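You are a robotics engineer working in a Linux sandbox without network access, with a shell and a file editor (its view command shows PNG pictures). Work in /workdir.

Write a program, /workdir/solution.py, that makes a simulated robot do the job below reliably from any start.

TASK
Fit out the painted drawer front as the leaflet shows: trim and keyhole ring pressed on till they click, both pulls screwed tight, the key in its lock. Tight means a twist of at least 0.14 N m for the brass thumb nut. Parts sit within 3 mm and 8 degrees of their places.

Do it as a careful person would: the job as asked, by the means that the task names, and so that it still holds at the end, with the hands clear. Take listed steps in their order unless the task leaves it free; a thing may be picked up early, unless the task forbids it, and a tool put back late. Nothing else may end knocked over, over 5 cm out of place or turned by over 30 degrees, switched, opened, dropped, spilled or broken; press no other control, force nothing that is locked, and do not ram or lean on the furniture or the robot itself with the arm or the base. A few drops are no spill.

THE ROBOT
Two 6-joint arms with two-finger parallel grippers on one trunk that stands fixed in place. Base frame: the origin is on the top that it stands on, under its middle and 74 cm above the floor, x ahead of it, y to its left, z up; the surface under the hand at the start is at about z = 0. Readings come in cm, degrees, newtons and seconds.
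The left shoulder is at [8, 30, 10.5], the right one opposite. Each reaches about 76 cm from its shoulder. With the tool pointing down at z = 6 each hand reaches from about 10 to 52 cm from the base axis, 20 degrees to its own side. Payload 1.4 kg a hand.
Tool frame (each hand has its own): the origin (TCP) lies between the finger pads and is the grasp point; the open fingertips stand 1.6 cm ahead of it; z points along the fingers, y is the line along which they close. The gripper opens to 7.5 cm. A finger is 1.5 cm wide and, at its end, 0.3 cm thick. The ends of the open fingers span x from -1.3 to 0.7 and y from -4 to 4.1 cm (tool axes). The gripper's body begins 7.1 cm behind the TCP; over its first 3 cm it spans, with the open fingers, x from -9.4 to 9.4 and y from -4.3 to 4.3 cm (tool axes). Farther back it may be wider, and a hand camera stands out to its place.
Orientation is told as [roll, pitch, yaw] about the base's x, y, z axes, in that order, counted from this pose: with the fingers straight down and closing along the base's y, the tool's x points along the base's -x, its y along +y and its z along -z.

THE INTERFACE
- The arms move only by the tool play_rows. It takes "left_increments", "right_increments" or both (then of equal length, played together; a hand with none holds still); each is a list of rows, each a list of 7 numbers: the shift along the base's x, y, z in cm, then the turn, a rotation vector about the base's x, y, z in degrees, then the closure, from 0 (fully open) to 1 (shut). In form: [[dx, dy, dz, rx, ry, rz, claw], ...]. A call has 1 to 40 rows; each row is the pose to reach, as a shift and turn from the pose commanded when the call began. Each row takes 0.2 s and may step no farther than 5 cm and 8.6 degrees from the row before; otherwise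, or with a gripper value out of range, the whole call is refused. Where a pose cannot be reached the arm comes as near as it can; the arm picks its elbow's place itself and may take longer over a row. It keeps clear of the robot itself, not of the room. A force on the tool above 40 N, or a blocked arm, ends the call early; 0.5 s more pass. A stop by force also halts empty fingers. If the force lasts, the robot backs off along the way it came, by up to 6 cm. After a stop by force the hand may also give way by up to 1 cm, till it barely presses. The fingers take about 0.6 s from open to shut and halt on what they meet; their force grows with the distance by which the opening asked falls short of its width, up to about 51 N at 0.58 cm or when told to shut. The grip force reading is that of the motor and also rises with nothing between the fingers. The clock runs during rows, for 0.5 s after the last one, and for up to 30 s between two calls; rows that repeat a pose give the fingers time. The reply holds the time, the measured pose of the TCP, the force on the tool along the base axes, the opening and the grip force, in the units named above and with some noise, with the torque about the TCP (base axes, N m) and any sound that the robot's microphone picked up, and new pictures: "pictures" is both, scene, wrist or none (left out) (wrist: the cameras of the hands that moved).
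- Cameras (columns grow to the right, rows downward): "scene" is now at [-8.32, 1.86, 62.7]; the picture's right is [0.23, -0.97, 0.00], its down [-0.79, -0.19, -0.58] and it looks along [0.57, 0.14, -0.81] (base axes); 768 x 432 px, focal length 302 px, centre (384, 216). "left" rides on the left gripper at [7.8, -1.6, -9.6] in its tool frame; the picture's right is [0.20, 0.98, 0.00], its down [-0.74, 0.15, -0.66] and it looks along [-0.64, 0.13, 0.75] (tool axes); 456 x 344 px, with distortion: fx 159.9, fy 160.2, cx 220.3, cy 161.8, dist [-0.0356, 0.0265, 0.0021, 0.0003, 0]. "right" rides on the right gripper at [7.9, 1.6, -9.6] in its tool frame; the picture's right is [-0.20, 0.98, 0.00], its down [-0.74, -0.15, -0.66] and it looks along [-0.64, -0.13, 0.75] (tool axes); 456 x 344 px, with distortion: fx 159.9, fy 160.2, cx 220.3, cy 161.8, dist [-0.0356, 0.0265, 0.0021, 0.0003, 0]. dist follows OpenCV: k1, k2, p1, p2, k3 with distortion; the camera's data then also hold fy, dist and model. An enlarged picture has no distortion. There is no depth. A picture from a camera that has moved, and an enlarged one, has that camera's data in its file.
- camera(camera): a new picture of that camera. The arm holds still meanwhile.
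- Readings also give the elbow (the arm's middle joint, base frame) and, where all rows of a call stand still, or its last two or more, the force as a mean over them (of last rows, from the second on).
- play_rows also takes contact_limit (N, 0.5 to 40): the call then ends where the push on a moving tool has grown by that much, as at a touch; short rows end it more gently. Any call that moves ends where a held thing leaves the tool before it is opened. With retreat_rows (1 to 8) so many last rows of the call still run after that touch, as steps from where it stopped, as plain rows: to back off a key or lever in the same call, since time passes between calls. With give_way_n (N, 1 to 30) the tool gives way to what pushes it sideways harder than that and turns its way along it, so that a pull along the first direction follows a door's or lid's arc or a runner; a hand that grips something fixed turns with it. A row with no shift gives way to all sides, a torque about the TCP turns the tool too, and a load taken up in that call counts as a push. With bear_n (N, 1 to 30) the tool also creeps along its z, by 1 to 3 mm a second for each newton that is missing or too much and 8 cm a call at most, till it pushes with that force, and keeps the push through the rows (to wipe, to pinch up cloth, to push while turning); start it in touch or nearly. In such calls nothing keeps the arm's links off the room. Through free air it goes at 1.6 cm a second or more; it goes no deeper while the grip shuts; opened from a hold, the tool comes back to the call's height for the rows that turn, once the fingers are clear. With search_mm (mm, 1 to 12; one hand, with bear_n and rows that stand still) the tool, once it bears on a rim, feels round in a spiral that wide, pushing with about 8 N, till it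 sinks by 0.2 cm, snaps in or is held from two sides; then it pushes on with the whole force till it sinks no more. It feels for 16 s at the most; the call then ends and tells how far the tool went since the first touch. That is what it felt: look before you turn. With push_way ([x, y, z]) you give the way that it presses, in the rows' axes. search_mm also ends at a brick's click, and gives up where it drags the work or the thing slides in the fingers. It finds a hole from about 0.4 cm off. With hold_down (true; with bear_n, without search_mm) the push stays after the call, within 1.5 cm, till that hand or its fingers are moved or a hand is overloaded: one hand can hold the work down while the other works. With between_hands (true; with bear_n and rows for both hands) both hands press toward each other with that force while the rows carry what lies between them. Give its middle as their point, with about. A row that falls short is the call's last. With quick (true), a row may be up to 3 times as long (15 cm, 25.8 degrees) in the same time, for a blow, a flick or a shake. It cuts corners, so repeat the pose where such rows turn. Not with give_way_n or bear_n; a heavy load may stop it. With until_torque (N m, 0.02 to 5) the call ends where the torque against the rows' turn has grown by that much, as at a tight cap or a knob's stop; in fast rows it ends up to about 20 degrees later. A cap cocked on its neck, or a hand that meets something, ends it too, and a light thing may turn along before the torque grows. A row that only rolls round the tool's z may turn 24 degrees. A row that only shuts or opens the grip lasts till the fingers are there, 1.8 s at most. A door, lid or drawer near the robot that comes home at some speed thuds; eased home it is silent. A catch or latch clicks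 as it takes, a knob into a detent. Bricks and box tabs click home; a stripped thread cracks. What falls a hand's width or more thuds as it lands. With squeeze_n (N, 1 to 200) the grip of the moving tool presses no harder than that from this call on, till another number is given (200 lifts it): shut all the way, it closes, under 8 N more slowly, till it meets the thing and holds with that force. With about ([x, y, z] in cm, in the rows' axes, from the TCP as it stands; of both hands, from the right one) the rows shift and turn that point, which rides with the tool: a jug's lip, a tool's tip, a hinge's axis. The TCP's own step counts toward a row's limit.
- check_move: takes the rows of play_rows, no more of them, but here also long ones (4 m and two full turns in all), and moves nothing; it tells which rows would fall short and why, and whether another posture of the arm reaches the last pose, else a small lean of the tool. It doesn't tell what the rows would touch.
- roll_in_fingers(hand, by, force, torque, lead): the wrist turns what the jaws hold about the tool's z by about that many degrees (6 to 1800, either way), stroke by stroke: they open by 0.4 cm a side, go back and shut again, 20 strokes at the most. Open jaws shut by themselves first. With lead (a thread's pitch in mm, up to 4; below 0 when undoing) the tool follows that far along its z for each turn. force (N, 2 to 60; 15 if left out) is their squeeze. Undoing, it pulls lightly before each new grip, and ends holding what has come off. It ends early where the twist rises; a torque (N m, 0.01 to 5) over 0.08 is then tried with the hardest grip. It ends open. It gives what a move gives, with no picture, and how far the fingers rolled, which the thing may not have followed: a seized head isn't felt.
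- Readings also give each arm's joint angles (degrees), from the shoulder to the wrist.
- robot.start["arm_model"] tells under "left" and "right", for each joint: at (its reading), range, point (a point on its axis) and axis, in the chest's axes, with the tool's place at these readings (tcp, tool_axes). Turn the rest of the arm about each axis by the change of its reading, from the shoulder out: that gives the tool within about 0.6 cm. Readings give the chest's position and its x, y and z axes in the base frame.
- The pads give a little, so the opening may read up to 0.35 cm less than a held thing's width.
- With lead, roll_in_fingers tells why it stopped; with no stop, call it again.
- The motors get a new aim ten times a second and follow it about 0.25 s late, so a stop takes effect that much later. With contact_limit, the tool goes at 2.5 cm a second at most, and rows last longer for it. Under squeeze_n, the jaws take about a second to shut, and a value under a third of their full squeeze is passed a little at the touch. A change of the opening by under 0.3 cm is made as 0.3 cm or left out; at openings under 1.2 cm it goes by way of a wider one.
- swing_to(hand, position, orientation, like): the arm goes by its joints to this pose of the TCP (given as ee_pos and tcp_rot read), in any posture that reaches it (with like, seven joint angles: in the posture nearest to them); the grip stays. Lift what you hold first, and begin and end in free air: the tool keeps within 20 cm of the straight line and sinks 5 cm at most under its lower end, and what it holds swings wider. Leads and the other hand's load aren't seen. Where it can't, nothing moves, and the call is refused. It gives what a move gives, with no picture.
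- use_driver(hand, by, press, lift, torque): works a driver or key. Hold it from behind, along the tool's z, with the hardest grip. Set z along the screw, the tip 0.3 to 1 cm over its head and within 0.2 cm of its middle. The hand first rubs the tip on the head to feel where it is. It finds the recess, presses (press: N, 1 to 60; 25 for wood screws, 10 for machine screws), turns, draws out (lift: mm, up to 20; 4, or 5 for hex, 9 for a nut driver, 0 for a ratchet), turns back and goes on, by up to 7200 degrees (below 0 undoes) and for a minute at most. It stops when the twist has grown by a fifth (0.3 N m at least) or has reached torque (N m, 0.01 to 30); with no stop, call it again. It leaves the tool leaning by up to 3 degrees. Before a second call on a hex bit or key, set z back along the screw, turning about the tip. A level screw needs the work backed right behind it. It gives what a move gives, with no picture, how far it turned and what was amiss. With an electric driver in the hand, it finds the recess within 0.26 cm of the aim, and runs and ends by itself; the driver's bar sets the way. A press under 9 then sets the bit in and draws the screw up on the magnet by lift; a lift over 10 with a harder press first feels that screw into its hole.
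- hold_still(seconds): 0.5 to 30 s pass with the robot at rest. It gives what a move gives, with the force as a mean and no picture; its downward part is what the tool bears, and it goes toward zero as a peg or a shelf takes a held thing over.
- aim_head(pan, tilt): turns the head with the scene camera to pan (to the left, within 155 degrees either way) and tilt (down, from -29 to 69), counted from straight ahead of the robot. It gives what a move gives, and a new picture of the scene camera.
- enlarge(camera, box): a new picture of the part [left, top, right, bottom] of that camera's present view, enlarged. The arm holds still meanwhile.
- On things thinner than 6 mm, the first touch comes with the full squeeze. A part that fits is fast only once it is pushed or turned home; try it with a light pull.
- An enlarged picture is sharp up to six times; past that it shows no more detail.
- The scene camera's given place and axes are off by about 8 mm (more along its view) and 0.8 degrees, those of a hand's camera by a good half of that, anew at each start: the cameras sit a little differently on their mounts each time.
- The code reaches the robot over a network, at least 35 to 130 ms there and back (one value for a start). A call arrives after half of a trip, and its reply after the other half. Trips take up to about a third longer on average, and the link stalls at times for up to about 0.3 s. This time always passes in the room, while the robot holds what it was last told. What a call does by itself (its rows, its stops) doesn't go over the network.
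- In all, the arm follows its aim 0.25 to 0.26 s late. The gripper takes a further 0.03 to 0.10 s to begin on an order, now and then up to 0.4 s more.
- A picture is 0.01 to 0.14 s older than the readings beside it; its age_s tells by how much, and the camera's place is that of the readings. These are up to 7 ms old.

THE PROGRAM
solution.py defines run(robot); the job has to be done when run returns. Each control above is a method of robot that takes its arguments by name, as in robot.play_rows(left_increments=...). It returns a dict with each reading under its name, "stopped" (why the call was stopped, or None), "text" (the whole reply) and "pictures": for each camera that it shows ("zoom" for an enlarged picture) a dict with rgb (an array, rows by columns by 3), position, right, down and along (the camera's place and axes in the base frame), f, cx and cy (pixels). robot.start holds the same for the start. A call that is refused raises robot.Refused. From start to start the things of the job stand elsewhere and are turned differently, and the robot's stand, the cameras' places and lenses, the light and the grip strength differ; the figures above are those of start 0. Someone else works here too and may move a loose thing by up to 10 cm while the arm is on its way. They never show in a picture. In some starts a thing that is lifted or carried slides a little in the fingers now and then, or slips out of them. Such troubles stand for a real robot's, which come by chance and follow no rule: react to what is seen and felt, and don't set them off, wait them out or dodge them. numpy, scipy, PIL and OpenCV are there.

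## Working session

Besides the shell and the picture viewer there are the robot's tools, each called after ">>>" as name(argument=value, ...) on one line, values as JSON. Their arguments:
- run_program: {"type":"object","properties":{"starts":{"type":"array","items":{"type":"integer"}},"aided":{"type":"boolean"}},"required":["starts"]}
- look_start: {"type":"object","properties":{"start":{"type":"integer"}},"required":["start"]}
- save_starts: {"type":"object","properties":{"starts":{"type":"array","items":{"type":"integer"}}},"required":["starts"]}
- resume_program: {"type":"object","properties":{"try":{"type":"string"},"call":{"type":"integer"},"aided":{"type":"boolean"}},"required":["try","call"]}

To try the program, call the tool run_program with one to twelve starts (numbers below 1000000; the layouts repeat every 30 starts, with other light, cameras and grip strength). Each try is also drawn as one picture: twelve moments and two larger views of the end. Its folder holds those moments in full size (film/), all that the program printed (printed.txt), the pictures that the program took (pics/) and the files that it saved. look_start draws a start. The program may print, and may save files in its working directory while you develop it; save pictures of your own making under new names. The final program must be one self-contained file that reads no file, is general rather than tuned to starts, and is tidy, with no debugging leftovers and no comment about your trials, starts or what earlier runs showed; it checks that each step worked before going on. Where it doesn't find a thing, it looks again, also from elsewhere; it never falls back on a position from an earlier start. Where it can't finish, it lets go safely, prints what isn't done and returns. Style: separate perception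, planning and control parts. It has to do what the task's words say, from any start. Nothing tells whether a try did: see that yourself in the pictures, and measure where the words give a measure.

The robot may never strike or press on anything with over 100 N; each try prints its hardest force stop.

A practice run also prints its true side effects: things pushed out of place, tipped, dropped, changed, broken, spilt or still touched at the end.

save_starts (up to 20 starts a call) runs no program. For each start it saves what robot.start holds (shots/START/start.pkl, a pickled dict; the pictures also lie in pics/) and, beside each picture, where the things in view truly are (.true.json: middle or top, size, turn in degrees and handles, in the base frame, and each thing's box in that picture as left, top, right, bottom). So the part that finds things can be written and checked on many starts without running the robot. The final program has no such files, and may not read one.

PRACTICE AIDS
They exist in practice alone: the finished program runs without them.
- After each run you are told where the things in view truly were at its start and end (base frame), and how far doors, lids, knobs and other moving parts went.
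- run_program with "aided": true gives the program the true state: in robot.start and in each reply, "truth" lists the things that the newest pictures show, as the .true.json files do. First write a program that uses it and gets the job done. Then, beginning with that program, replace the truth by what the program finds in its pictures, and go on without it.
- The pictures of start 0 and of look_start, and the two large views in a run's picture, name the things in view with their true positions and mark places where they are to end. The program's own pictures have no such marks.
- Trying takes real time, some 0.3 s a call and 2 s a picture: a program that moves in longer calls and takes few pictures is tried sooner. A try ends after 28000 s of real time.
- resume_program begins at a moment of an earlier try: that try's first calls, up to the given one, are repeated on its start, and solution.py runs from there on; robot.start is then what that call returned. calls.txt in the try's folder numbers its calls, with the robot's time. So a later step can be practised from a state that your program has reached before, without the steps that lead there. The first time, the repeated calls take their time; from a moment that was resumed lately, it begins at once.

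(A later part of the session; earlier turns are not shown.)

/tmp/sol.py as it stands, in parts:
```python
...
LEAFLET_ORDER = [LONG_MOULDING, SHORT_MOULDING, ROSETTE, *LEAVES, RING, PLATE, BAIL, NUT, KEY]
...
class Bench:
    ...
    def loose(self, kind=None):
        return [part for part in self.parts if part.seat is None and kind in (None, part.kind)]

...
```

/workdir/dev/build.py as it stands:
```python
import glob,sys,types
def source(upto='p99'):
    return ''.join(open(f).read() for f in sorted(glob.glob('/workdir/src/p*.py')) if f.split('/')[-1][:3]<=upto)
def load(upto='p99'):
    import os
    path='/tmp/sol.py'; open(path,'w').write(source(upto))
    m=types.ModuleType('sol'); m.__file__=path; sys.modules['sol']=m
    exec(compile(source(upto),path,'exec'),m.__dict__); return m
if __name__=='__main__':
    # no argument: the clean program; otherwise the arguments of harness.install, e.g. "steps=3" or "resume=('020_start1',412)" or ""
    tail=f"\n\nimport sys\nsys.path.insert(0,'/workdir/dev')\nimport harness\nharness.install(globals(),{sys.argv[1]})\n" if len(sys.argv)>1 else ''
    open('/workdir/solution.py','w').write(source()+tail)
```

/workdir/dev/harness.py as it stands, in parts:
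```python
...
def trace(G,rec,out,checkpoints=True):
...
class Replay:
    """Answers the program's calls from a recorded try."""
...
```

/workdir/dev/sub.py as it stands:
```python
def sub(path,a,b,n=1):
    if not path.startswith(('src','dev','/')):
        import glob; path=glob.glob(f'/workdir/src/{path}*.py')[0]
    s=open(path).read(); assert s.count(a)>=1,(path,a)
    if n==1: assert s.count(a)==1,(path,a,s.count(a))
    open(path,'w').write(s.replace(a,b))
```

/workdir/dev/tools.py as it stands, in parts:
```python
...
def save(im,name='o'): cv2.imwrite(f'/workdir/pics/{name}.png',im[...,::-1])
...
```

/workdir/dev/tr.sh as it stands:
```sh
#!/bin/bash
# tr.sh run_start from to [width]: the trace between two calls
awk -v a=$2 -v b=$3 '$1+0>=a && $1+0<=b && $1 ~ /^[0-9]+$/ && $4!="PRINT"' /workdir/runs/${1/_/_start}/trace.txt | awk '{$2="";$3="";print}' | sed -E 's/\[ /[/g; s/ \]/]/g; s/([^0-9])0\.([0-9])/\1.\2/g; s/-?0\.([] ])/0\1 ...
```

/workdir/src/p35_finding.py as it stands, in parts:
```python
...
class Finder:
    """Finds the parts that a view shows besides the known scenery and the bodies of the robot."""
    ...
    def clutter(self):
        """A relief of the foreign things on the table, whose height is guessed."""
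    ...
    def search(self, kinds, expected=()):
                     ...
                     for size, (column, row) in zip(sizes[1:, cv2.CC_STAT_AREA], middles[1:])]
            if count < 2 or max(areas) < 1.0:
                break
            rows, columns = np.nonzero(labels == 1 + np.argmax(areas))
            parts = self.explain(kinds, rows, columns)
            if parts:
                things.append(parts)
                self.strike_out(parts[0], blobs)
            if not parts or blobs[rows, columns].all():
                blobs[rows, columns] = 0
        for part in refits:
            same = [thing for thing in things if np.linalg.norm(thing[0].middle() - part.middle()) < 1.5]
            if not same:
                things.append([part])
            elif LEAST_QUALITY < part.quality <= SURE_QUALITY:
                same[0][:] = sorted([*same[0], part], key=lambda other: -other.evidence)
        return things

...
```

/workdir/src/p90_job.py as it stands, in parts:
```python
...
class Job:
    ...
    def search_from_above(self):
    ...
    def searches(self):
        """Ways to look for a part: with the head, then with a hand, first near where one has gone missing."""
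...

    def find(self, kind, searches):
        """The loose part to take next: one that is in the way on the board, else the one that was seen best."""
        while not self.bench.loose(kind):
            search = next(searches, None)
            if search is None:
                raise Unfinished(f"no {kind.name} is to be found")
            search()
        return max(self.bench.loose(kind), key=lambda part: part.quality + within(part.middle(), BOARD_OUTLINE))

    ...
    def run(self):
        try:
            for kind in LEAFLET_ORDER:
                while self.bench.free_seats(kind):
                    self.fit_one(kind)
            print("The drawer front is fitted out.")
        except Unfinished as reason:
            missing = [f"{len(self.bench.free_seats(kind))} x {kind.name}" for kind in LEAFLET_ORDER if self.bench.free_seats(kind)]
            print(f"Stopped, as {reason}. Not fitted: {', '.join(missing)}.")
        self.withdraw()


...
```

```bash
cd /workdir; sed -n 5,24p runs/019_start11/trace.txt | cut -c1-60 | awk '{printf "%s;", $0} END {print ""}' | sed 's/  */ /g'; cat > dev/t.py <<'EOF'
import sys; sys.path.insert(0,'/workdir/dev')
from hd import *
import harness, sol
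G=vars(sol)
keep={}
f=sol.Finder.search
def g(s,*a):
    keep['odds']=s.odds.copy(); keep['f']=s; return f(s,*a)
sol.Finder.search=g
for st in (11,0,1,2,3,4,5,6):
    r=harness.Replay(f'/workdir/runs/019_start{st}',until=12)
    j=sol.Job(r)
    try: j.search_from_above()
    except harness.Done: print('done')
    print(st,' '.join(f"{c}{len(j.bench.loose(k))}" for c,k in zip('LSRlrgPBNK',LEAFLET_ORDER)),(j.bench.clutter.heights>-3).sum())
    if st==11:
        F=keep['f']; o=np.clip(keep['odds'][:3].transpose(1,2,0)*127+128,0,255).astype('u1'); save(np.hstack([F.coarse.rgb,o]))
EOF
python3 dev/t.py | cut -c1-200
```

```text
 7 7 10 overview m0.91 [1257 873]; 7 7 19 survey: ; long moulding [14.66 0.02 -2.02] y-180 t1 q0.98 ; short moulding [10.86 29.06 -2.04] y-90 t1 q0.98 ; rosette [26.91 25.79 -1.97] y61 t179 q0.96 ; keyhole ring [20.36 38.55 -2.04] y56 t1 q0.93 ; bail [ 1.06 -33.52 -1.59] y0 t1 q0.93 ; thumb nut [ 15.96 -36.42 -0.45] y159 t122 q0.90 ; short moulding [ 9.7 -28.78 -1.98] y-113 t1 q0.89 ; back plate [ -7.19 -34.49 -1.2 ] y-180 t1 q0.88 ; left leaf [ 8.14 38.62 -2.02] y0 t0 q0.88 ; right leaf [ 7.72 -39.91 -2.09] y-117 t0 q0.86 ; thumb nut [ 15.87 -41.76 -2.14] y152 t1 q0.86 ; rosette [ 18.86 -23.6 -2.02] y170 t0 q0.86 ; rosette [20.14 31.53 -2.01] y-129 t1 q0.86 ; rosette [ 20.17 -31.49 -2.02] y-179 t1 q0.84 ; thumb nut [28.04 42.26 -1.85] y-55 t123 q0.76 ; thumb nut [15.18 43.33 -3.53] y-155 t1 q0.70 ; lost: [] known 17; 7 7 23 plan rosette [26.91 25.79 -1.97] y61 t179 ;
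11 L1 S2 R4 l1 r1 g1 P1 B1 N4 K1 12309
0 L2 S2 R4 l1 r1 g1 P2 B2 N4 K1 16007
1 L1 S2 R4 l1 r1 g1 P1 B1 N4 K1 11371
2 L1 S2 R4 l1 r1 g1 P1 B2 N4 K1 9097
3 L1 S2 R4 l1 r1 g1 P1 B2 N4 K1 13067
4 L1 S2 R4 l0 r1 g1 P1 B1 N4 K1 10256
5 L2 S1 R4 l1 r1 g1 P1 B1 N4 K1 22099
6 L1 S2 R4 l0 r1 g1 P1 B0 N4 K1 14282
```

View /workdir/pics/o.png

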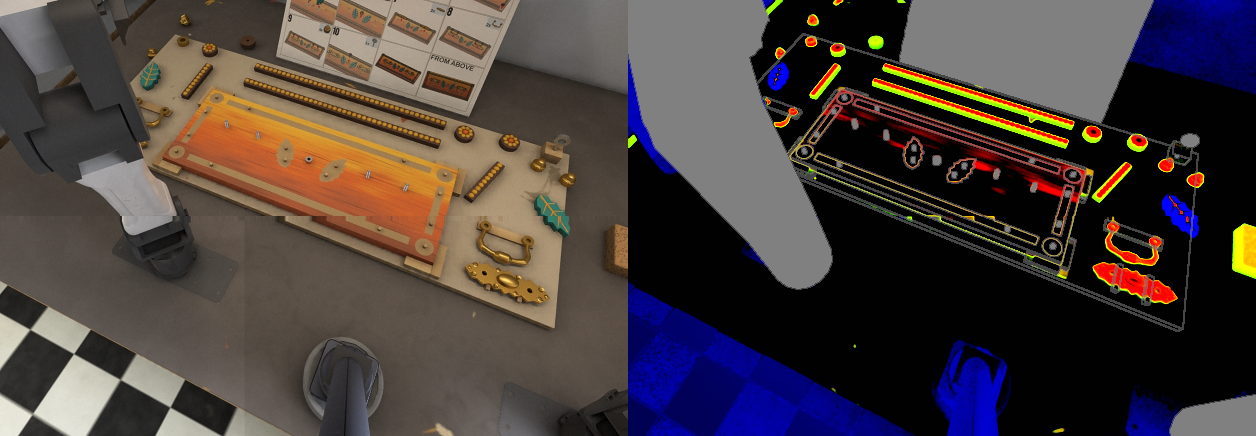

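```bash
cd /workdir; cp dev/t.py dev/head_test.py; cat > dev/t.py <<'EOF'
import sys,re; sys.path.insert(0,'/workdir/dev')
from sub import sub
sub('p35','''            if not parts or blobs[rows, columns].all():
''','''            else:
''')
sub('p90','''    def find(self, kind, searches):''','''    def take_stock(self):
        """Looks round once, until all the parts are known, so that no hand comes down on one."""
        for search in itertools.islice(self.searches(), len(self.SEARCH_PLACES) + 1):
            if all(len(self.bench.loose(kind)) == len(kind.seats) for kind in LEAFLET_ORDER):
                break
            try:
                search()
            except Setback as setback:
                print(f"Setback: {setback}")

    def find(self, kind, searches):''')
sub('p90','''        try:
            for kind in LEAFLET_ORDER:
''','''        try:
            self.take_stock()
            for kind in LEAFLET_ORDER:
''')
sub('dev/harness.py','''                left=''
''','''                left=''; job.take_stock()
''')
EOF
python3 dev/t.py; python3 dev/build.py "only={0:'gKlRR',1:'NN',4:'gKN',6:'KgR',11:'RRN',2:'RRRR',14:'RRS',12:'NNS'},wall=1500"; python3 dev/head_test.py
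```

```text
11 L2 S2 R4 l1 r1 g1 P1 B1 N4 K1 12309
0 L2 S2 R4 l1 r1 g1 P2 B2 N4 K1 16007
1 L2 S2 R4 l1 r1 g1 P1 B1 N4 K1 11371
2 L2 S2 R4 l1 r1 g1 P1 B2 N4 K1 9097
3 L2 S2 R4 l1 r1 g1 P1 B2 N4 K1 13067
4 L2 S2 R4 l0 r1 g1 P1 B1 N4 K1 10256
5 L2 S1 R4 l1 r1 g1 P1 B1 N4 K1 22099
6 L2 S2 R4 l0 r1 g1 P1 B0 N4 K1 14282
```

```bash
cd /workdir; sed -i 's/len(self.bench.loose(kind)) == len(kind.seats) for/len(self.bench.loose(kind)) == len(self.bench.free_seats(kind)) for/' src/p90*.py; python3 dev/build.py "only={s:'LLSSRRRRlrgPPBBNNNNK' for s in range(30)},wall=5400"; tail -3 solution.py; python3 -c "import solution"; free -m | head -2; df -h /workdir | tail -1
```

```text
sys.path.insert(0,'/workdir/dev')
import harness
harness.install(globals(),only={s:'LLSSRRRRlrgPPBBNNNNK' for s in range(30)},wall=5400)
               total        used        free      shared  buff/cache   available
Mem:            3984         401        3414          13         401        3582
/dev/vda        252G  3.5G   78G   5% /
```

>>> run_program(starts=[0,1,2,4,5,11,12,14,16,17], aided=true)

```text
start 0: the program ran to its end; ended at 3106 s after 2917 calls; force stops 2, the hardest at 109 N; side effects: none; picture: runs/020_start0/film.png
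truly, at the start (base frame, cm): brass back plate middle [22.0, 36.5, 2.9], turned -90.0 degrees; brass bail pull middle [28.1, 35.5, 2.2], turned -90.0 degrees; brass back plate middle [22.0, -32.5, 2.9], turned -90.0 degrees; brass bail pull middle [28.1, -31.5, 2.2], turned -90.0 degrees; drawer key middle [49.5, -36.5, 4.3], turned -90.0 degrees; long moulding middle [43.8, 2.0, 2.1], turned -90.0 degrees; short moulding middle [40.0, 31.0, 2.1], turned -90.0 degrees; left carved leaf middle [35.6, 39.8, 2.0], turned 154.0 degrees; corner rosette middle [42.9, 25.6, 2.1], turned 111.0 degrees; corner rosette middle [49.3, 33.5, 2.1], turned -90.0 degrees; brass thumb nut middle [44.5, 35.5, 2.6], turned 90.0 degrees; brass thumb nut middle [27.9, 46.6, 1.1], turned 173.0 degrees; long moulding middle [48.6, 2.0, 2.1], turned -90.0 degrees; short moulding middle [14.6, -20.5, 0.7], turned -170.0 degrees; right carved leaf middle [38.1, -38.1, 2.0], turned -33.0 degrees; corner rosette middle [44.0, -24.0, 2.1], turned 53.0 degrees
truly, at the end (base frame, cm): brass back plate middle [28.4, 16.9, 4.1], turned -97.0 degrees; brass bail pull middle [26.4, 17.1, 4.2], turned -96.0 degrees; brass back plate middle [25.3, -9.8, 4.1], turned -97.0 degrees; brass bail pull middle [23.2, -9.5, 4.2], turned -97.0 degrees; drawer key middle [40.7, -36.8, 4.3], turned -50.0 degrees; long moulding middle [32.3, 2.9, 4.1], turned -97.0 degrees; short moulding middle [39.4, 31.0, 2.1], turned -98.0 degrees; left carved leaf middle [26.4, 8.1, 4.1], turned -97.0 degrees; corner rosette middle [35.0, 24.9, 4.1], turned 128.0 degrees; corner rosette middle [20.9, 26.5, 4.1], turned -97.0 degrees; brass thumb nut middle [34.1, 58.3, 0.4], turned 156.0 degrees; brass thumb nut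 middle [30.5, 11.8, 4.6], turned -173.0 degrees; long moulding middle [18.2, 4.6, 4.1], turned -97.0 degrees; short moulding middle [27.9, 25.7, 4.1], turned -97.0 degrees; right carved leaf middle [25.3, -0.7, 4.1], turned -97.0 degrees; corner rosette middle [29.7, -19.0, 4.1], turned 128.0 degrees
left: SNNNNK
setbacks 66 t 3106 calls 2917 cpu 654 rss 286

start 1: the program ran to its end; ended at 1632 s after 1390 calls; force stops 0; side effects: none; picture: runs/020_start1/film.png
truly, at the start (base frame, cm): brass back plate middle [22.0, 51.5, 2.9], turned -90.0 degrees; brass bail pull middle [28.1, 50.5, 2.2], turned -90.0 degrees; brass back plate middle [22.0, -17.5, 2.9], turned -90.0 degrees; brass bail pull middle [28.1, -16.5, 2.2], turned -90.0 degrees; drawer key middle [49.5, -21.5, 4.3], turned -90.0 degrees; long moulding middle [43.8, 17.0, 2.1], turned -90.0 degrees; short moulding middle [40.0, 46.0, 2.1], turned -90.0 degrees; left carved leaf middle [37.3, 55.5, 2.0], turned -90.0 degrees; corner rosette middle [48.5, 42.0, 2.1], turned -90.0 degrees; corner rosette middle [49.3, 48.5, 2.1], turned -90.0 degrees; brass thumb nut middle [52.8, 43.6, 1.2], turned -164.0 degrees; brass thumb nut middle [49.7, 62.6, 1.0], turned 36.0 degrees; long moulding middle [48.6, 17.0, 2.1], turned -90.0 degrees; short moulding middle [40.0, -12.0, 2.1], turned -90.0 degrees; right carved leaf middle [37.3, -21.5, 2.0], turned -90.0 degrees; corner rosette middle [50.3, -11.1, 2.1], turned -79.0 degrees
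truly, at the end (base frame, cm): brass back plate middle [30.9, 30.6, 4.1], turned -90.0 degrees; brass bail pull middle [28.7, 30.6, 4.2], turned -89.0 degrees; brass back plate middle [31.0, 3.6, 4.1], turned -90.0 degrees; brass bail pull middle [28.8, 3.8, 4.2], turned -91.0 degrees; drawer key middle [29.7, 17.1, 5.1], turned -90.0 degrees; long moulding middle [36.4, 17.2, 4.1], turned -90.0 degrees; short moulding middle [29.2, 39.3, 4.1], turned -90.0 degrees; left carved leaf middle [29.8, 21.6, 4.0], turned -89.0 degrees; corner rosette middle [22.1, 39.3, 4.1], turned -44.0 degrees; corner rosette middle [36.3, 39.3, 4.1], turned -90.0 degrees; brass thumb nut middle [30.9, 6.9, 5.7], turned -112.0 degrees; brass thumb nut middle [30.8, 33.9, 5.7], turned 16.0 degrees; long moulding middle [22.2, 17.2, 4.1], turned -90.0 degrees; short moulding middle [29.4, -4.9, 4.1], turned -90.0 degrees; right carved leaf middle [29.8, 12.7, 4.1], turned -89.0 degrees; corner rosette middle [22.3, -4.9, 4.1], turned 0.0 degrees
left: 
setbacks 5 t 1632 calls 1390 cpu 167 rss 233

start 2: the program ran to its end; ended at 3262 s after 3278 calls; force stops 1, the hardest at 40 N; side effects: none; picture: runs/020_start2/film.png
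truly, at the start (base frame, cm): brass back plate middle [17.0, 41.5, 2.9], turned -90.0 degrees; brass bail pull middle [23.1, 40.5, 2.2], turned -90.0 degrees; brass back plate middle [17.0, -27.5, 2.9], turned -90.0 degrees; brass bail pull middle [23.1, -26.5, 2.2], turned -90.0 degrees; drawer key middle [44.5, -31.5, 4.3], turned -90.0 degrees; long moulding middle [38.8, 7.0, 2.1], turned -90.0 degrees; short moulding middle [35.0, 36.0, 2.1], turned -90.0 degrees; left carved leaf middle [32.3, 45.5, 2.0], turned -90.0 degrees; corner rosette middle [43.5, 32.0, 2.1], turned -90.0 degrees; corner rosette middle [44.3, 38.5, 2.1], turned -90.0 degrees; brass thumb nut middle [38.8, 51.6, 1.1], turned 3.0 degrees; brass thumb nut middle [37.8, 32.5, 2.6], turned -104.0 degrees; long moulding middle [43.6, 7.0, 2.1], turned -90.0 degrees; short moulding middle [35.0, -22.0, 2.1], turned -90.0 degrees; right carved leaf middle [32.2, -33.2, 2.0], turned -52.0 degrees; corner rosette middle [46.0, -19.4, 2.1], turned -6.0 degrees
truly, at the end (base frame, cm): brass back plate middle [34.3, 49.7, 4.9], turned -94.0 degrees; brass bail pull middle [32.1, 49.8, 5.0], turned -93.0 degrees; brass back plate middle [16.9, -27.5, 2.9], turned -90.0 degrees; brass bail pull middle [30.5, 23.0, 5.3], turned -94.0 degrees; drawer key middle [47.5, -42.6, 0.3], turned -146.0 degrees; long moulding middle [38.9, 35.9, 5.1], turned -94.0 degrees; short moulding middle [33.2, 58.4, 4.7], turned -93.0 degrees; left carved leaf middle [32.6, 40.8, 5.0], turned -94.0 degrees; corner rosette middle [40.3, 58.0, 4.7], turned -94.0 degrees; corner rosette middle [26.1, 58.9, 4.7], turned 132.0 degrees; brass thumb nut middle [38.8, 52.1, 1.1], turned -7.0 degrees; brass thumb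 nut middle [34.4, 53.0, 6.4], turned -48.0 degrees; long moulding middle [24.7, 36.8, 5.1], turned -94.0 degrees; short moulding middle [30.4, 14.3, 5.5], turned -93.0 degrees; right carved leaf middle [32.1, 31.9, 5.2], turned -94.0 degrees; corner rosette middle [23.3, 14.8, 5.6], turned 94.0 degrees
left: PBNNNK
setbacks 71 t 3262 calls 3278 cpu 565 rss 285

start 4: the program ran to its end; ended at 1578 s after 1265 calls; force stops 0; side effects: none; picture: runs/020_start4/film.png
truly, at the start (base frame, cm): brass back plate middle [22.0, 56.5, 2.9], turned -90.0 degrees; brass bail pull middle [28.1, 55.5, 2.2], turned -90.0 degrees; brass back plate middle [22.0, -12.5, 2.9], turned -90.0 degrees; brass bail pull middle [28.1, -11.5, 2.2], turned -90.0 degrees; drawer key middle [49.5, -16.5, 4.3], turned -90.0 degrees; long moulding middle [43.8, 22.0, 2.1], turned -90.0 degrees; short moulding middle [40.0, 51.0, 2.1], turned -90.0 degrees; left carved leaf middle [37.3, 60.5, 2.0], turned -90.0 degrees; corner rosette middle [48.5, 47.0, 2.1], turned -90.0 degrees; corner rosette middle [49.3, 53.5, 2.1], turned -90.0 degrees; brass thumb nut middle [44.5, 55.5, 2.6], turned 90.0 degrees; brass thumb nut middle [46.8, 67.0, 0.9], turned -121.0 degrees; long moulding middle [48.6, 22.0, 2.1], turned -90.0 degrees; short moulding middle [40.0, -7.0, 2.1], turned -90.0 degrees; right carved leaf middle [36.0, -15.3, 2.0], turned 103.0 degrees; corner rosette middle [49.5, -2.6, 2.1], turned -157.0 degrees
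truly, at the end (base frame, cm): brass back plate middle [30.7, 35.5, 4.1], turned -90.0 degrees; brass bail pull middle [28.6, 35.4, 4.2], turned -89.0 degrees; brass back plate middle [30.7, 8.5, 4.1], turned -90.0 degrees; brass bail pull middle [28.6, 8.5, 4.2], turned -90.0 degrees; drawer key middle [29.5, 22.2, 5.1], turned -90.0 degrees; long moulding middle [36.2, 22.0, 4.1], turned -90.0 degrees; short moulding middle [29.1, 44.1, 4.1], turned -90.0 degrees; left carved leaf middle [29.7, 26.5, 4.1], turned -88.0 degrees; corner rosette middle [22.0, 44.1, 4.1], turned 0.0 degrees; corner rosette middle [36.2, 44.1, 4.1], turned -179.0 degrees; brass thumb nut middle [30.7, 38.7, 5.7], turned 132.0 degrees; brass thumb nut middle [30.7, 32.3, 5.7], turned -169.0 degrees; long moulding middle [22.0, 22.0, 4.1], turned -90.0 degrees; short moulding middle [29.1, -0.1, 4.1], turned -90.0 degrees; right carved leaf middle [29.7, 17.6, 4.1], turned -90.0 degrees; corner rosette middle [36.2, -0.1, 4.1], turned 136.0 degrees
left: 
setbacks 2 t 1578 calls 1265 cpu 140 rss 216

start 5: the program ran to its end; ended at 1345 s after 1162 calls; force stops 0; side effects: none; picture: runs/020_start5/film.png
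truly, at the start (base frame, cm): brass back plate middle [22.0, 16.5, 2.9], turned -90.0 degrees; brass bail pull middle [28.1, 15.5, 2.2], turned -90.0 degrees; brass back plate middle [22.0, -52.5, 2.9], turned -90.0 degrees; brass bail pull middle [28.1, -51.5, 2.2], turned -90.0 degrees; drawer key middle [49.5, -56.5, 4.3], turned -90.0 degrees; long moulding middle [43.8, -18.0, 2.1], turned -90.0 degrees; short moulding middle [40.0, 11.0, 2.1], turned -90.0 degrees; left carved leaf middle [37.3, 20.5, 2.0], turned -90.0 degrees; corner rosette middle [48.5, 7.0, 2.1], turned -90.0 degrees; corner rosette middle [49.3, 13.5, 2.1], turned -90.0 degrees; brass thumb nut middle [54.1, 26.6, 1.1], turned -164.0 degrees; brass thumb nut middle [29.8, 25.4, 1.2], turned 51.0 degrees; long moulding middle [48.6, -18.0, 2.1], turned -90.0 degrees; short moulding middle [15.4, -54.7, 1.4], turned 146.0 degrees; right carved leaf middle [37.8, -58.4, 2.0], turned 29.0 degrees; corner rosette middle [48.5, -43.0, 2.1], turned -90.0 degrees
truly, at the end (base frame, cm): brass back plate middle [30.8, -4.5, 4.1], turned -90.0 degrees; brass bail pull middle [28.7, -4.6, 4.2], turned -90.0 degrees; brass back plate middle [30.8, -31.6, 4.1], turned -90.0 degrees; brass bail pull middle [28.7, -31.5, 4.2], turned -90.0 degrees; drawer key middle [29.7, -18.1, 5.1], turned -89.0 degrees; long moulding middle [36.4, -18.0, 4.1], turned -90.0 degrees; short moulding middle [29.2, 4.1, 4.1], turned -90.0 degrees; left carved leaf middle [29.8, -13.6, 4.1], turned -90.0 degrees; corner rosette middle [36.3, 4.1, 4.1], turned 0.0 degrees; corner rosette middle [22.1, 4.1, 4.1], turned -90.0 degrees; brass thumb nut middle [30.8, -7.7, 5.7], turned 128.0 degrees; brass thumb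 nut middle [30.8, -1.3, 5.7], turned 40.0 degrees; long moulding middle [22.2, -18.0, 4.1], turned -90.0 degrees; short moulding middle [29.3, -40.1, 4.1], turned -90.0 degrees; right carved leaf middle [29.8, -22.5, 4.1], turned -90.0 degrees; corner rosette middle [36.4, -40.1, 4.1], turned -135.0 degrees
left: 
setbacks 0 t 1345 calls 1162 cpu 91 rss 215

start 11: the program ran to its end; ended at 2842 s after 2330 calls; force stops 1, the hardest at 47 N; side effects: none; picture: runs/020_start11/film.png
truly, at the start (base frame, cm): brass back plate middle [22.0, 51.5, 2.9], turned -90.0 degrees; brass bail pull middle [28.1, 50.5, 2.2], turned -90.0 degrees; brass back plate middle [22.0, -17.5, 2.9], turned -90.0 degrees; brass bail pull middle [28.1, -16.5, 2.2], turned -90.0 degrees; drawer key middle [49.5, -21.5, 4.3], turned -90.0 degrees; long moulding middle [43.8, 17.0, 2.1], turned -90.0 degrees; short moulding middle [40.0, 46.0, 2.1], turned -90.0 degrees; left carved leaf middle [37.3, 55.5, 2.0], turned -90.0 degrees; corner rosette middle [56.1, 42.8, 0.7], turned 139.0 degrees; corner rosette middle [49.3, 48.5, 2.1], turned -90.0 degrees; brass thumb nut middle [56.8, 60.1, 0.9], turned -91.0 degrees; brass thumb nut middle [44.3, 60.3, 1.2], turned -10.0 degrees; long moulding middle [48.6, 17.0, 2.1], turned -90.0 degrees; short moulding middle [38.9, -11.8, 2.1], turned 67.0 degrees; right carved leaf middle [36.8, -22.9, 2.0], turned 153.0 degrees; corner rosette middle [48.0, -6.6, 2.1], turned 125.0 degrees
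truly, at the end (base frame, cm): brass back plate middle [26.6, 24.6, 4.4], turned -111.0 degrees; brass bail pull middle [24.7, 25.4, 4.5], turned -111.0 degrees; brass back plate middle [16.9, -0.6, 5.2], turned -111.0 degrees; brass bail pull middle [15.0, 0.2, 5.3], turned -112.0 degrees; drawer key middle [49.5, -21.5, 4.3], turned -90.0 degrees; long moulding middle [27.0, 10.0, 4.8], turned -111.0 degrees; short moulding middle [28.4, 33.2, 4.1], turned -111.0 degrees; left carved leaf middle [22.5, 16.5, 4.6], turned -111.0 degrees; corner rosette middle [18.9, -10.6, 5.4], turned 84.0 degrees; corner rosette middle [35.0, 30.6, 4.2], turned 158.0 degrees; brass thumb nut middle [56.8, 60.1, 0.9], turned -91.0 degrees; brass thumb nut middle [18.1, 2.5, 7.2], turned -169.0 degrees; long moulding middle [13.7, 15.2, 4.8], turned -111.0 degrees; short moulding middle [12.3, -8.0, 5.4], turned 69.0 degrees; right carved leaf middle [19.2, 8.3, 4.9], turned -111.0 degrees; corner rosette middle [35.3, -54.7, 0.7], turned -160.0 degrees
left: RRRNNNK
setbacks 32 t 2842 calls 2330 cpu 405 rss 299

start 12: the program ran to its end; ended at 2833 s after 2596 calls; force stops 4, the hardest at 42 N; side effects: none; picture: runs/020_start12/film.png
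truly, at the start (base frame, cm): brass back plate middle [22.0, 36.5, 2.9], turned -90.0 degrees; brass bail pull middle [28.1, 35.5, 2.2], turned -90.0 degrees; brass back plate middle [22.0, -32.5, 2.9], turned -90.0 degrees; brass bail pull middle [28.1, -31.5, 2.2], turned -90.0 degrees; drawer key middle [49.5, -36.5, 4.3], turned -90.0 degrees; long moulding middle [43.8, 2.0, 2.1], turned -90.0 degrees; short moulding middle [40.0, 31.0, 2.1], turned -90.0 degrees; left carved leaf middle [37.3, 40.5, 2.0], turned -90.0 degrees; corner rosette middle [48.5, 27.0, 2.1], turned -90.0 degrees; corner rosette middle [49.3, 33.5, 2.1], turned -90.0 degrees; brass thumb nut middle [31.0, 49.4, 1.0], turned -166.0 degrees; brass thumb nut middle [44.5, 41.0, 2.6], turned 90.0 degrees; long moulding middle [48.6, 2.0, 2.1], turned -90.0 degrees; short moulding middle [17.0, -27.4, 0.7], turned 177.0 degrees; right carved leaf middle [37.3, -36.5, 2.0], turned -90.0 degrees; corner rosette middle [44.1, -25.7, 2.1], turned 102.0 degrees
truly, at the end (base frame, cm): brass back plate middle [30.7, 15.4, 4.6], turned -89.0 degrees; brass bail pull middle [28.6, 15.3, 4.8], turned -88.0 degrees; brass back plate middle [31.0, -11.6, 4.6], turned -90.0 degrees; brass bail pull middle [28.7, -11.7, 4.8], turned -89.0 degrees; drawer key middle [33.1, 1.2, 4.0], turned -140.0 degrees; long moulding middle [22.1, 1.9, 5.1], turned -90.0 degrees; short moulding middle [29.1, 24.0, 4.6], turned -89.0 degrees; left carved leaf middle [29.7, 6.4, 4.6], turned -90.0 degrees; corner rosette middle [36.2, 24.1, 4.3], turned -90.0 degrees; corner rosette middle [22.0, 24.0, 5.1], turned -90.0 degrees; brass thumb nut middle [31.1, -14.8, 6.1], turned 119.0 degrees; brass thumb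 nut middle [30.8, 18.6, 6.2], turned -80.0 degrees; long moulding middle [36.3, 2.0, 4.2], turned -90.0 degrees; short moulding middle [17.7, -27.5, 0.7], turned -180.0 degrees; right carved leaf middle [29.8, -2.5, 4.6], turned -90.0 degrees; corner rosette middle [36.5, -20.1, 4.2], turned -134.0 degrees
left: SNNK
setbacks 28 t 2833 calls 2596 cpu 388 rss 240

start 14: the program ran to its end; ended at 1680 s after 1540 calls; force stops 0; side effects: none; picture: runs/020_start14/film.png
truly, at the start (base frame, cm): brass back plate middle [22.0, 36.5, 2.9], turned -90.0 degrees; brass bail pull middle [28.1, 35.5, 2.2], turned -90.0 degrees; brass back plate middle [22.0, -32.5, 2.9], turned -90.0 degrees; brass bail pull middle [28.1, -31.5, 2.2], turned -90.0 degrees; drawer key middle [49.5, -36.5, 4.3], turned -90.0 degrees; long moulding middle [43.8, 2.0, 2.1], turned -90.0 degrees; short moulding middle [46.7, 33.8, 2.1], turned 67.0 degrees; left carved leaf middle [37.3, 40.5, 2.0], turned -90.0 degrees; corner rosette middle [48.5, 27.0, 2.1], turned -90.0 degrees; corner rosette middle [28.8, 43.7, 2.1], turned -113.0 degrees; brass thumb nut middle [47.8, 46.7, 1.1], turned 1.0 degrees; long moulding middle [48.6, 2.0, 2.1], turned -90.0 degrees; short moulding middle [37.8, -30.0, 2.1], turned -114.0 degrees; right carved leaf middle [37.3, -36.5, 2.0], turned -90.0 degrees; corner rosette middle [45.8, -22.1, 2.1], turned 159.0 degrees; corner rosette middle [52.6, -30.0, 1.5], turned 164.0 degrees
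truly, at the end (base frame, cm): brass back plate middle [30.9, 15.5, 4.1], turned -90.0 degrees; brass bail pull middle [28.7, 15.4, 4.2], turned -88.0 degrees; brass back plate middle [30.9, -11.5, 4.1], turned -90.0 degrees; brass bail pull middle [28.7, -11.5, 4.2], turned -90.0 degrees; drawer key middle [58.1, -34.9, 0.3], turned -77.0 degrees; long moulding middle [22.2, 2.1, 4.1], turned -90.0 degrees; short moulding middle [29.2, 24.2, 4.1], turned 90.0 degrees; left carved leaf middle [29.8, 6.5, 4.1], turned -89.0 degrees; corner rosette middle [36.3, 24.2, 4.1], turned -90.0 degrees; corner rosette middle [22.1, 24.2, 4.1], turned -90.0 degrees; brass thumb nut middle [30.8, 12.4, 5.7], turned -64.0 degrees; brass thumb nut middle [30.8, 18.8, 5.7], turned -8.0 degrees; long moulding middle [36.4, 2.1, 4.1], turned -90.0 degrees; short moulding middle [29.3, -20.0, 4.1], turned -90.0 degrees; right carved leaf middle [29.8, -2.4, 4.1], turned -90.0 degrees; corner rosette middle [36.4, -20.0, 4.1], turned -179.0 degrees
left: K
setbacks 6 t 1680 calls 1540 cpu 128 rss 222

start 16: the program ran to its end; ended at 2439 s after 2233 calls; force stops 0; side effects: none; picture: runs/020_start16/film.png
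truly, at the start (base frame, cm): brass back plate middle [22.0, 46.5, 2.9], turned -90.0 degrees; brass bail pull middle [28.1, 45.5, 2.2], turned -90.0 degrees; brass back plate middle [22.0, -22.5, 2.9], turned -90.0 degrees; brass bail pull middle [28.1, -21.5, 2.2], turned -90.0 degrees; drawer key middle [49.5, -26.5, 4.3], turned -90.0 degrees; long moulding middle [43.8, 12.0, 2.1], turned -90.0 degrees; short moulding middle [40.0, 41.0, 2.1], turned -90.0 degrees; left carved leaf middle [36.7, 48.5, 2.0], turned -131.0 degrees; corner rosette middle [44.6, 36.1, 2.1], turned -70.0 degrees; corner rosette middle [52.4, 54.2, 1.6], turned 95.0 degrees; brass thumb nut middle [44.5, 45.5, 2.6], turned 90.0 degrees; brass thumb nut middle [28.3, 57.5, 0.9], turned -134.0 degrees; long moulding middle [48.6, 12.0, 2.1], turned -90.0 degrees; short moulding middle [40.0, -17.0, 2.1], turned -90.0 degrees; right carved leaf middle [37.3, -26.5, 2.0], turned -90.0 degrees; corner rosette middle [50.1, -31.0, 1.6], turned 56.0 degrees
truly, at the end (base frame, cm): brass back plate middle [30.8, 25.5, 4.1], turned -90.0 degrees; brass bail pull middle [28.6, 25.4, 4.2], turned -90.0 degrees; brass back plate middle [33.0, 0.9, 4.1], turned -106.0 degrees; brass bail pull middle [28.7, -1.5, 4.2], turned -90.0 degrees; drawer key middle [29.6, 11.9, 5.1], turned -91.0 degrees; long moulding middle [36.3, 12.0, 4.1], turned -90.0 degrees; short moulding middle [29.2, 34.1, 4.1], turned -90.0 degrees; left carved leaf middle [29.8, 16.4, 4.1], turned -90.0 degrees; corner rosette middle [36.3, 34.1, 4.1], turned -45.0 degrees; corner rosette middle [22.1, 34.1, 4.1], turned -135.0 degrees; brass thumb nut middle [30.8, 28.7, 5.7], turned 154.0 degrees; brass thumb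 nut middle [30.9, -4.7, 5.7], turned 57.0 degrees; long moulding middle [22.1, 12.0, 4.1], turned -90.0 degrees; short moulding middle [29.3, -10.1, 4.1], turned -90.0 degrees; right carved leaf middle [29.8, 7.5, 4.1], turned -89.0 degrees; corner rosette middle [22.2, -10.1, 4.1], turned 180.0 degrees
left: gPN
setbacks 14 t 2439 calls 2233 cpu 237 rss 291

start 17: the program ran to its end; ended at 1884 s after 1676 calls; force stops 0; side effects: none; picture: runs/020_start17/film.png
truly, at the start (base frame, cm): brass back plate middle [22.0, 56.5, 2.9], turned -90.0 degrees; brass bail pull middle [28.1, 55.5, 2.2], turned -90.0 degrees; brass back plate middle [22.0, -12.5, 2.9], turned -90.0 degrees; brass bail pull middle [28.1, -11.5, 2.2], turned -90.0 degrees; drawer key middle [49.5, -16.5, 4.3], turned -90.0 degrees; long moulding middle [43.8, 22.0, 2.1], turned -90.0 degrees; short moulding middle [40.0, 51.0, 2.1], turned -90.0 degrees; left carved leaf middle [37.3, 60.5, 2.0], turned -90.0 degrees; corner rosette middle [50.6, 48.3, 2.1], turned 171.0 degrees; corner rosette middle [50.9, 54.0, 2.1], turned -75.0 degrees; brass thumb nut middle [51.7, 66.5, 1.1], turned -180.0 degrees; brass thumb nut middle [40.4, 55.3, 2.6], turned 68.0 degrees; long moulding middle [49.5, 23.9, 2.1], turned 96.0 degrees; short moulding middle [12.5, -8.1, 0.7], turned 94.0 degrees; right carved leaf middle [37.3, -16.5, 2.0], turned -90.0 degrees; corner rosette middle [48.5, -3.0, 2.1], turned -90.0 degrees
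truly, at the end (base frame, cm): brass back plate middle [35.5, 24.4, 5.1], turned -90.0 degrees; brass bail pull middle [33.3, 24.3, 5.1], turned -91.0 degrees; brass back plate middle [35.4, -2.6, 4.4], turned -90.0 degrees; brass bail pull middle [33.4, -2.5, 4.5], turned -91.0 degrees; drawer key middle [34.1, 11.0, 5.7], turned -44.0 degrees; long moulding middle [41.0, 10.9, 4.7], turned -90.0 degrees; short moulding middle [33.9, 33.0, 5.2], turned -90.0 degrees; left carved leaf middle [34.4, 15.3, 4.8], turned -90.0 degrees; corner rosette middle [41.0, 33.0, 5.3], turned 90.0 degrees; corner rosette middle [26.8, 33.0, 5.3], turned 0.0 degrees; brass thumb nut middle [35.5, -5.8, 5.9], turned -100.0 degrees; brass thumb nut middle [35.5, 27.5, 6.7], turned 140.0 degrees; long moulding middle [26.8, 10.9, 4.7], turned 90.0 degrees; short moulding middle [33.9, -11.2, 4.1], turned 90.0 degrees; right carved leaf middle [34.4, 6.4, 4.5], turned -90.0 degrees; corner rosette middle [41.0, -11.2, 4.2], turned -45.0 degrees
left: K
setbacks 14 t 1884 calls 1676 cpu 191 rss 284
```

```bash
cd /workdir
cat > dev/sb.sh <<'EOF'
#!/bin/bash
# sb.sh run n: first n setbacks of each start, runs of equal ones folded
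for d in /workdir/runs/$1_start${3:-*}; do echo "== ${d##*_}"; grep -E "^ *[0-9]+ +[0-9]+ +[0-9]+ (SETBACK|UNFINISHED|Trace|CUT)" $d/trace.txt | awk '{n=$1;$1="";$2="";$3="";$4=""; m=substr($0,5,70); if(m==last){printf ",%s",n} else {printf "%s%s @%s",(NR>1?"\n":""),m,n}; last=m} END{if(NR)print ""}' | head -${2:-8}; done
EOF
chmod +x dev/sb.sh; dev/sb.sh 020 7
```

```text
== start0
the short moulding can't be taken where it lies @110,118,124,138,152,166
no short moulding is to be found @408
the rosette doesn't go on @552
stopped in row 7 (right hand): the held thing left the tool; the comma @949
the thumb nut can't be lined up with its place @991
the thumb nut isn't where it was seen @1009
the thumb nut can't be lined up with its place @1051
== start1
the fingers have missed the rosette @309
stopped in row 16 (right hand): the held thing left the tool; the comm @833
the fingers have missed the thumb nut @930,1089
stopped in row 4 (left hand): the held thing left the tool; the comman @1251
== start11
stopped in row 2 (right hand): the held thing left the tool; the comma @294
the rosette doesn't go on @401
a place is out of reach @402
the fingers have missed the rosette @421
stopped in row 3 (right hand): the held thing left the tool; the comma @461
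the rosette doesn't go on @571
a place is out of reach @572
== start12
the fingers have missed the short moulding @140
stopped in row 2 (right hand): the force on the tool passed its limit  @160,171
the fingers have missed the short moulding @183,292
the short moulding has left the fingers @402
no short moulding is to be found @497
stopped in row 13 (left hand): the held thing left the tool; the comma @1004
the thumb nut can't be lined up with its place @1046
== start14
the keyhole ring doesn't go on @468
the key doesn't go on @1205
the key isn't where it was seen @1223,1327,1431,1535
no key is to be found @1537
== start16
the keyhole ring isn't where it was seen @473,513,655
the fingers have missed the keyhole ring @703
no keyhole ring is to be found @795
the back plate doesn't go on @919,1009
the back plate doesn't sit in its place @1100
the fingers have missed the back plate @1117
the back plate isn't where it was seen @1133,1332,1361
== start17
stopped in row 1 (left hand): the held thing left the tool; the comman @399
stopped in row 4 (left hand): the held thing left the tool; the comman @580
the bail isn't where it was seen @632
the key can't be lined up with its place @1279
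stopped in row 13 (right hand): the held thing left the tool; the comm @1281
the key isn't where it was seen @1296,1325
the fingers have missed the key @1406
== start2
the short moulding isn't where it was seen @163
the fingers have missed the short moulding @181,212,251
the fingers have missed the rosette @465,484,502,520,538
the back plate can't be taken where it lies @755,765,771
the back plate isn't where it was seen @831
the back plate can't be taken where it lies @870
the back plate isn't where it was seen @934
== start4
the fingers have missed the thumb nut @726
the thumb nut has moved @1114
== start5
```

```bash
cd /workdir; for s in 0 2 11 12 17; do echo "== $s first LOST:"; grep -m2 "LOST" runs/020_start$s/trace.txt | cut -c1-110; grep "HEARD" runs/020_start$s/trace.txt | grep -v "snap\|sank and bears" | awk '{$2="";$3="";$4="";print}' | sed -E 's/stopped in row [0-9]+//; s/; the commanded.*//; s/\(the readings.*//; s/  +/ /g' | cut -c1-90 | head -9; done
```

```text
== 0 first LOST:
 964   1002  1765   watch loc[0. 0. 0. 0. 0. 0.] m0.31 LOST dH [-0.29 -0.   -0.09 -2.48 -0.03  0.08] m0.32/0.7
 967   1006  1784   watch loc[0. 0. 0. 0. 0. 0.] m0.22 LOST dH [ 0.03 -0.03 -0.02 -2.01 -2.35  0.13] m0.81/0.0
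949 None (right hand): the held thing left the tool
1058 None (right hand): the force on the tool passed its limit at 42 N 
2160 None (right hand): the force on the tool passed its limit at 109 N 
2199 thud
== 2 first LOST:
 562    513   818   watch loc[0. 0. 0. 0. 0. 0.] m0.29 LOST dH [-0.01  0.01 -0.01 -0.09 -0.17 -0.07] m0.13/0.6
 827    778  1229   measure loc[0. 0. 0. 0. 0. 0.] m0.00 LOST -> back plate [  9.05 -55.08  -3.28] y-180 t1 q0
1112 None (right hand): the held thing left the tool
1487 None (right hand): the held thing left the tool
1729 None (right hand): the force on the tool passed its limit at 40 N 
1772 None (right hand): the held thing left the tool
1946 None (left hand): the held thing left the tool
1963 None (left hand): the held thing left the tool
3163 thud
== 11 first LOST:
1550   1917  3781   measure loc[0. 0. 0. 0. 0. 0.] m0.26 LOST -> rosette [  1.25 -19.83   1.09] y13 t179 q0.89
1878   2304  4540   watch loc[0. 0. 0. 0. 0. 0.] m0.02 LOST dH [-0.05  0.03  0.07 -0.36  0.64  0.03] m0.80/0.8
294 None (right hand): the held thing left the tool
461 None (right hand): the held thing left the tool
653 thud
1183 None (right hand): the held thing left the tool
1539 None (right hand): the held thing left the tool
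1927 pop
2321 None (left hand): the force on the tool passed its limit at 47 N 
== 12 first LOST:
 852    783  1313   watch loc[0. 0. 0. 0. 0. 0.] m0.33 LOST dH [-0.01  0.06 -0.07  0.31 -0.05  0.01] m0.85/0.0
1019    978  1645   watch loc[0. 0. 0. 0. 0. 0.] m0.23 LOST dH [ 0.31 -0.13 -0.06  2.07 -0.49  0.07] m0.41/0.7
140 None (right hand): the force on the tool passed its limit at 40 N 
160 None (right hand): the force on the tool passed its limit at 42 N 
171 None (right hand): the force on the tool passed its limit at 42 N 
401 None (right hand): the force on the tool passed its limit at 42 N 
1004 None (left hand): the held thing left the tool
1051 None (left hand): the held thing left the tool
1445 None (left hand): the held thing left the tool
1870 thud
== 17 first LOST:
1285   1526  2827   look loc[0. 0. 0. 0. 0. 0.] m0.09 LOST
1292   1530  2835   measure loc[0. 0. 0. 0. 0. 0.] m0.00 LOST -> key [ 32.05 -50.48  -2.87] y-129 t89 q0.12 d 
399 None (left hand): the held thing left the tool
580 None (left hand): the held thing left the tool
1281 None (right hand): the held thing left the tool
```

```bash
cd /workdir; dev/tr.sh 020_17 1225 1290 200; echo; dev/tr.sh 020_14 1160 1208 200
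```

```text
1225 watch loc[.07 -.03 .08 .18 .02 -.08] m.70 dH [0 0 0 0 0 0] m.21/.31 err [.12 .05 1.69 .21 .03 -.44]
1226 FEEL [.18 -.1 -.2 2.79 -.8 .13] F[-1. 1.6 6.8] M[.1 -.01 -.04] gap.39 g57.6 s[0 0 -.97] {'stopped': None}
1228 watch loc[.03 .06 .04 .35 -.12 .2] m.70 dH [0 0 0 0 0 0] m.22/.31 err [.23 .32 1.66 3.35 -.9 -.17]
1228 heed [0 0 0 0 0 0]
1232 watch loc[.14 .15 .12 .57 -.23 .11] m.71 dH [0 0 0 0 0 0] m.20/.29 err [.08 -.04 1.68 -.32 -.07 .01]
1235 watch loc[.02 -.01 -.04 .02 0 -.04] m.70 dH [0 0 0 0 0 0] m.20/.22 err [.05 -.09 1.69 -.53 -.03 -.06]
1238 watch loc[-.02 .02 -.01 .04 -.03 0] m.69 dH [0 0 0 0 0 0] m.22/.25 err [.03 -.11 1.68 -.73 .09 -.06]
1241 watch loc[.02 -.04 -.06 -.08 -.02 -.03] m.69 dH [0 0 0 0 0 0] m.19/.30 err [.01 -.12 1.69 -.87 -.12 .02]
1244 watch loc[.03 .02 -.01 .04 -.1 -.02] m.69 dH [0 0 0 0 0 0] m.19/.25 err [-.02 -.12 1.68 -.67 -.25 .15]
1247 watch loc[-.02 0 -.01 -.02 -.08 .04] m.70 dH [0 0 0 0 0 0] m.18/.24 err [-.03 -.12 1.7 -.75 -.21 .49]
1248 sink [.09 -.15 1.65 -.6 -.29 .5] F[.9 6.6 .1] M[.03 -.11 0] gap.39 g58.0 s[.01 0 -.26]
1249 wriggle [-.05 -.02 -.04 .53 -.09 -.22] F[.3 4.1 .8] M[.13 -.14 .01] gap.39 g57.9 s[.03 0 -.82]
1251 watch loc[.05 .01 .04 .12 -.09 .04] m.70 dH [0 0 0 0 0 0] m.20/.26 err [-.06 -.06 1.7 .03 -.41 .41]
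1252 FEEL [-.16 .02 -.32 3.56 -.56 -1.47] F[-1.2 -.2 9.5] M[.04 -.02 .01] gap.39 g57.8 s[0 0 -1.36] {'stopped': None}
1254 watch loc[.27 -.09 .13 .39 -.08 -.06] m.71 dH [0 0 0 0 0 0] m.22/.33 err [.02 .3 1.62 3.96 -1.06 -1.02]
1254 heed [0 0 0 0 0 0]
1258 watch loc[.27 .07 .07 .44 -.32 -.08] m.69 dH [0 0 0 0 0 0] m.19/.21 err [-.1 -.15 1.67 -1.06 0 -.05]
1261 watch loc[-.08 .05 -.04 .02 -.03 .09] m.69 dH [0 0 0 0 0 0] m.18/.25 err [-.09 -.14 1.66 -.77 -.13 .07]
1264 watch loc[-.02 .01 -.02 -.01 -.05 .04] m.70 dH [0 0 0 0 0 0] m.19/.21 err [-.09 -.14 1.66 -.78 -.12 .09]
1267 watch loc[.01 -.01 -.04 -.05 -.08 .04] m.70 dH [0 0 0 0 0 0] m.18/.21 err [-.12 -.14 1.66 -.84 .22 .21]
1270 watch loc[-.01 .02 0 .02 -.02 0] m.70 dH [0 0 0 0 0 0] m.20/.20 err [-.12 -.16 1.67 -.96 .29 .21]
1273 watch loc[0 0 -.04 -.03 -.04 .05] m.70 dH [0 0 0 0 0 0] m.20/.22 err [-.13 -.14 1.69 -.74 .3 .21]
1276 watch loc[0 .01 -.03 0 -.02 .01] m.69 dH [0 0 0 0 0 0] m.20/.22 err [-.13 -.14 1.71 -.45 .33 -.02]
1279 watch loc[0 .01 -.04 -.01 -.05 .06] m.70 dH [0 0 0 0 0 0] m.19/.21 err [-.15 -.17 1.74 -.83 .76 .04]
1279 SETBACK the key can't be lined up with its place
1279 BACK OFF right F[1.8 9.5 -1.2] M[.01 -.14 -.01] gap.39 g58.3 s[.11 -.03 -.06]
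1281 HEARD None 13 (right hand): the held thing left the tool; the commanded pose is now the measured one
1281 SETBACK 13 (right hand): the held thing left the tool; the commanded pose is now the measured one
1281 BACK OFF right F[-2.4 -.5 -1.6] M[.06 0 .01] gap.0 g40.7 s[0 0 0]
1282 set_gap 1.00 [15.98 -27.14 12.85] y87 l33 F[-.6 -.7 .1] M[.04 -.02 -.01] gap1.01 g.0 s[.01 -.02 -.05]
1283 search_near [15.99 -27.17 0]
1284 travel right [12.35 -29.35 10.94] y30 l19 miss [.04 -.14 -.3] 3s
1285 look loc[0 0 0 0 0 0] m.09 LOST
1289 survey:
1289 plan key [32. -49.95 -2.93] y-68 t92 q.41 right cost 48.1 take [26.93 -49.93 -1.43] y3 l17 -> STOP [8.5 -27.55 -1.66] y-150 t90 [4.16 -30.06 -.01] y30 l15 1.0s
1290 travel right [26.71 -49.77 3.81] y2 l18 miss [-.17 .15 .34] 5s

1162 watch loc[-.08 .04 -.04 -.07 .04 .02] m.74 dH [.01 -.01 -.01 -.01 -.02 0] m.69/.73 err [-.23 -.05 1.5 -.37 .6 .14]
1165 watch loc[-.02 .02 .01 -.04 0 .03] m.74 dH [-.01 0 .02 -.08 -.12 -.04] m.77/.78 err [-.1 0 2.18 -.24 .09 .03]
1168 watch loc[-.01 .02 -.01 -.02 .03 .01] m.74 dH [.01 .01 0 .07 -.08 -.01] m.86/.00 err [.08 .1 2.46 .13 -.44 .02]
1171 watch loc[-.02 .02 .01 0 -.01 .01] m.75 dH [0 0 .01 .03 -.02 0] m.85/.00 err [.06 -.11 2.42 -.14 -.22 -.03]
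1174 watch loc[0 0 0 -.02 -.02 0] m.75 dH [0 -.01 0 -.03 .01 0] m.86/.00 err [.07 -.01 2.49 .05 -.2 0]
1175 sink [.12 -.05 2.03 .55 -.5 -.03] F[0 1. 3.9] M[-.06 .01 -.01] gap2.24 g54.8 s[0 .06 -.64]
1176 wriggle [-.06 -.03 -.01 .79 -.38 .2] F[-1.5 -1.9 4.3] M[-.03 .05 -.02] gap2.24 g55.1 s[.08 .06 -1.21]
1178 watch loc[.01 -.01 .03 -.03 -.07 -.03] m.75 dH [-.01 0 .01 .06 .09 .03] m.79/.79 err [.09 .02 2.09 1.39 -.93 .23]
1179 FEEL [-.1 -.02 -.11 1.92 -2.56 -1.4] F[1.6 -1.9 8.1] M[-.1 -.05 0] gap2.24 g55.1 s[0 0 -1.16] {'stopped': None}
1181 watch loc[.14 -.03 .03 -.07 -.28 -.32] m.75 dH [-.26 -.03 .04 -.51 2.65 .16] m.82/.00 err [.16 .12 2.11 2.7 -1.18 -1.3]
1181 heed [0 0 0 0 0 0]
1185 watch loc[-.13 .04 -.08 -.19 .03 -.08] m.76 dH [.09 .03 0 .39 -.97 -.03] m.81/.00 err [-.61 -.42 2.21 -1.1 .53 .22]
1188 watch loc[-.09 .06 -.01 -.06 .04 .17] m.75 dH [0 0 0 -.07 .04 -.01] m.75/.75 err [-.41 .09 2.1 -.34 .34 .33]
1191 watch loc[-.08 .06 0 -.01 .01 .09] m.75 dH [0 .01 0 .06 -.07 -.01] m.79/.83 err [-.08 .09 2. -.07 .19 .2]
1194 watch loc[0 0 0 -.03 -.03 -.02] m.75 dH [.02 0 0 .03 -.21 -.02] m.82/.00 err [0 -.12 2.18 -.34 .08 .22]
1197 watch loc[.07 -.06 -.01 -.05 -.01 -.11] m.75 dH [.01 -.01 0 -.02 .01 .01] m.84/.00 err [.04 -.01 2.23 -.07 -.06 -.09]
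1198 sink [.1 -.06 2.07 .27 -.24 -.16] F[1.2 1.9 4.6] M[-.05 .05 -.01] gap2.24 g54.9 s[-.03 .05 -.69]
1199 wriggle [-.06 -.05 -.05 .8 -.56 .12] F[-1.3 -2.4 3.3] M[-.07 0 -.02] gap2.24 g54.9 s[.04 .08 -1.22]
1201 watch loc[-.05 .05 .05 .06 -.06 .01] m.74 dH [-.02 0 0 -.05 .13 .01] m.83/.00 err [.07 .03 2.11 1.11 -.75 .03]
1202 FEEL [-.05 -.03 -.14 2.14 -2.21 -1.22] F[0 -1.5 8.5] M[-.08 -.02 .02] gap2.24 g54.9 s[0 0 -1.21] {'stopped': None}
1204 watch loc[.1 -.02 .03 -.04 -.22 -.26] m.75 dH [.67 -.14 -.19 -1.01 -5.37 -.12] m.82/.00 err [1.05 .06 1.89 2.31 -8.6 -1.32]
1204 heed [0 0 0 0 0 0]
1205 SETBACK the key doesn't go on
1205 BACK OFF right F[-.5 -2.5 1.8] M[.02 -.07 0] gap2.24 g55.3 s[0 0 0]
1207 travel right [19.55 -38.4 6.51] y-1 l16 miss [-.38 .15 -.5] 5s
```

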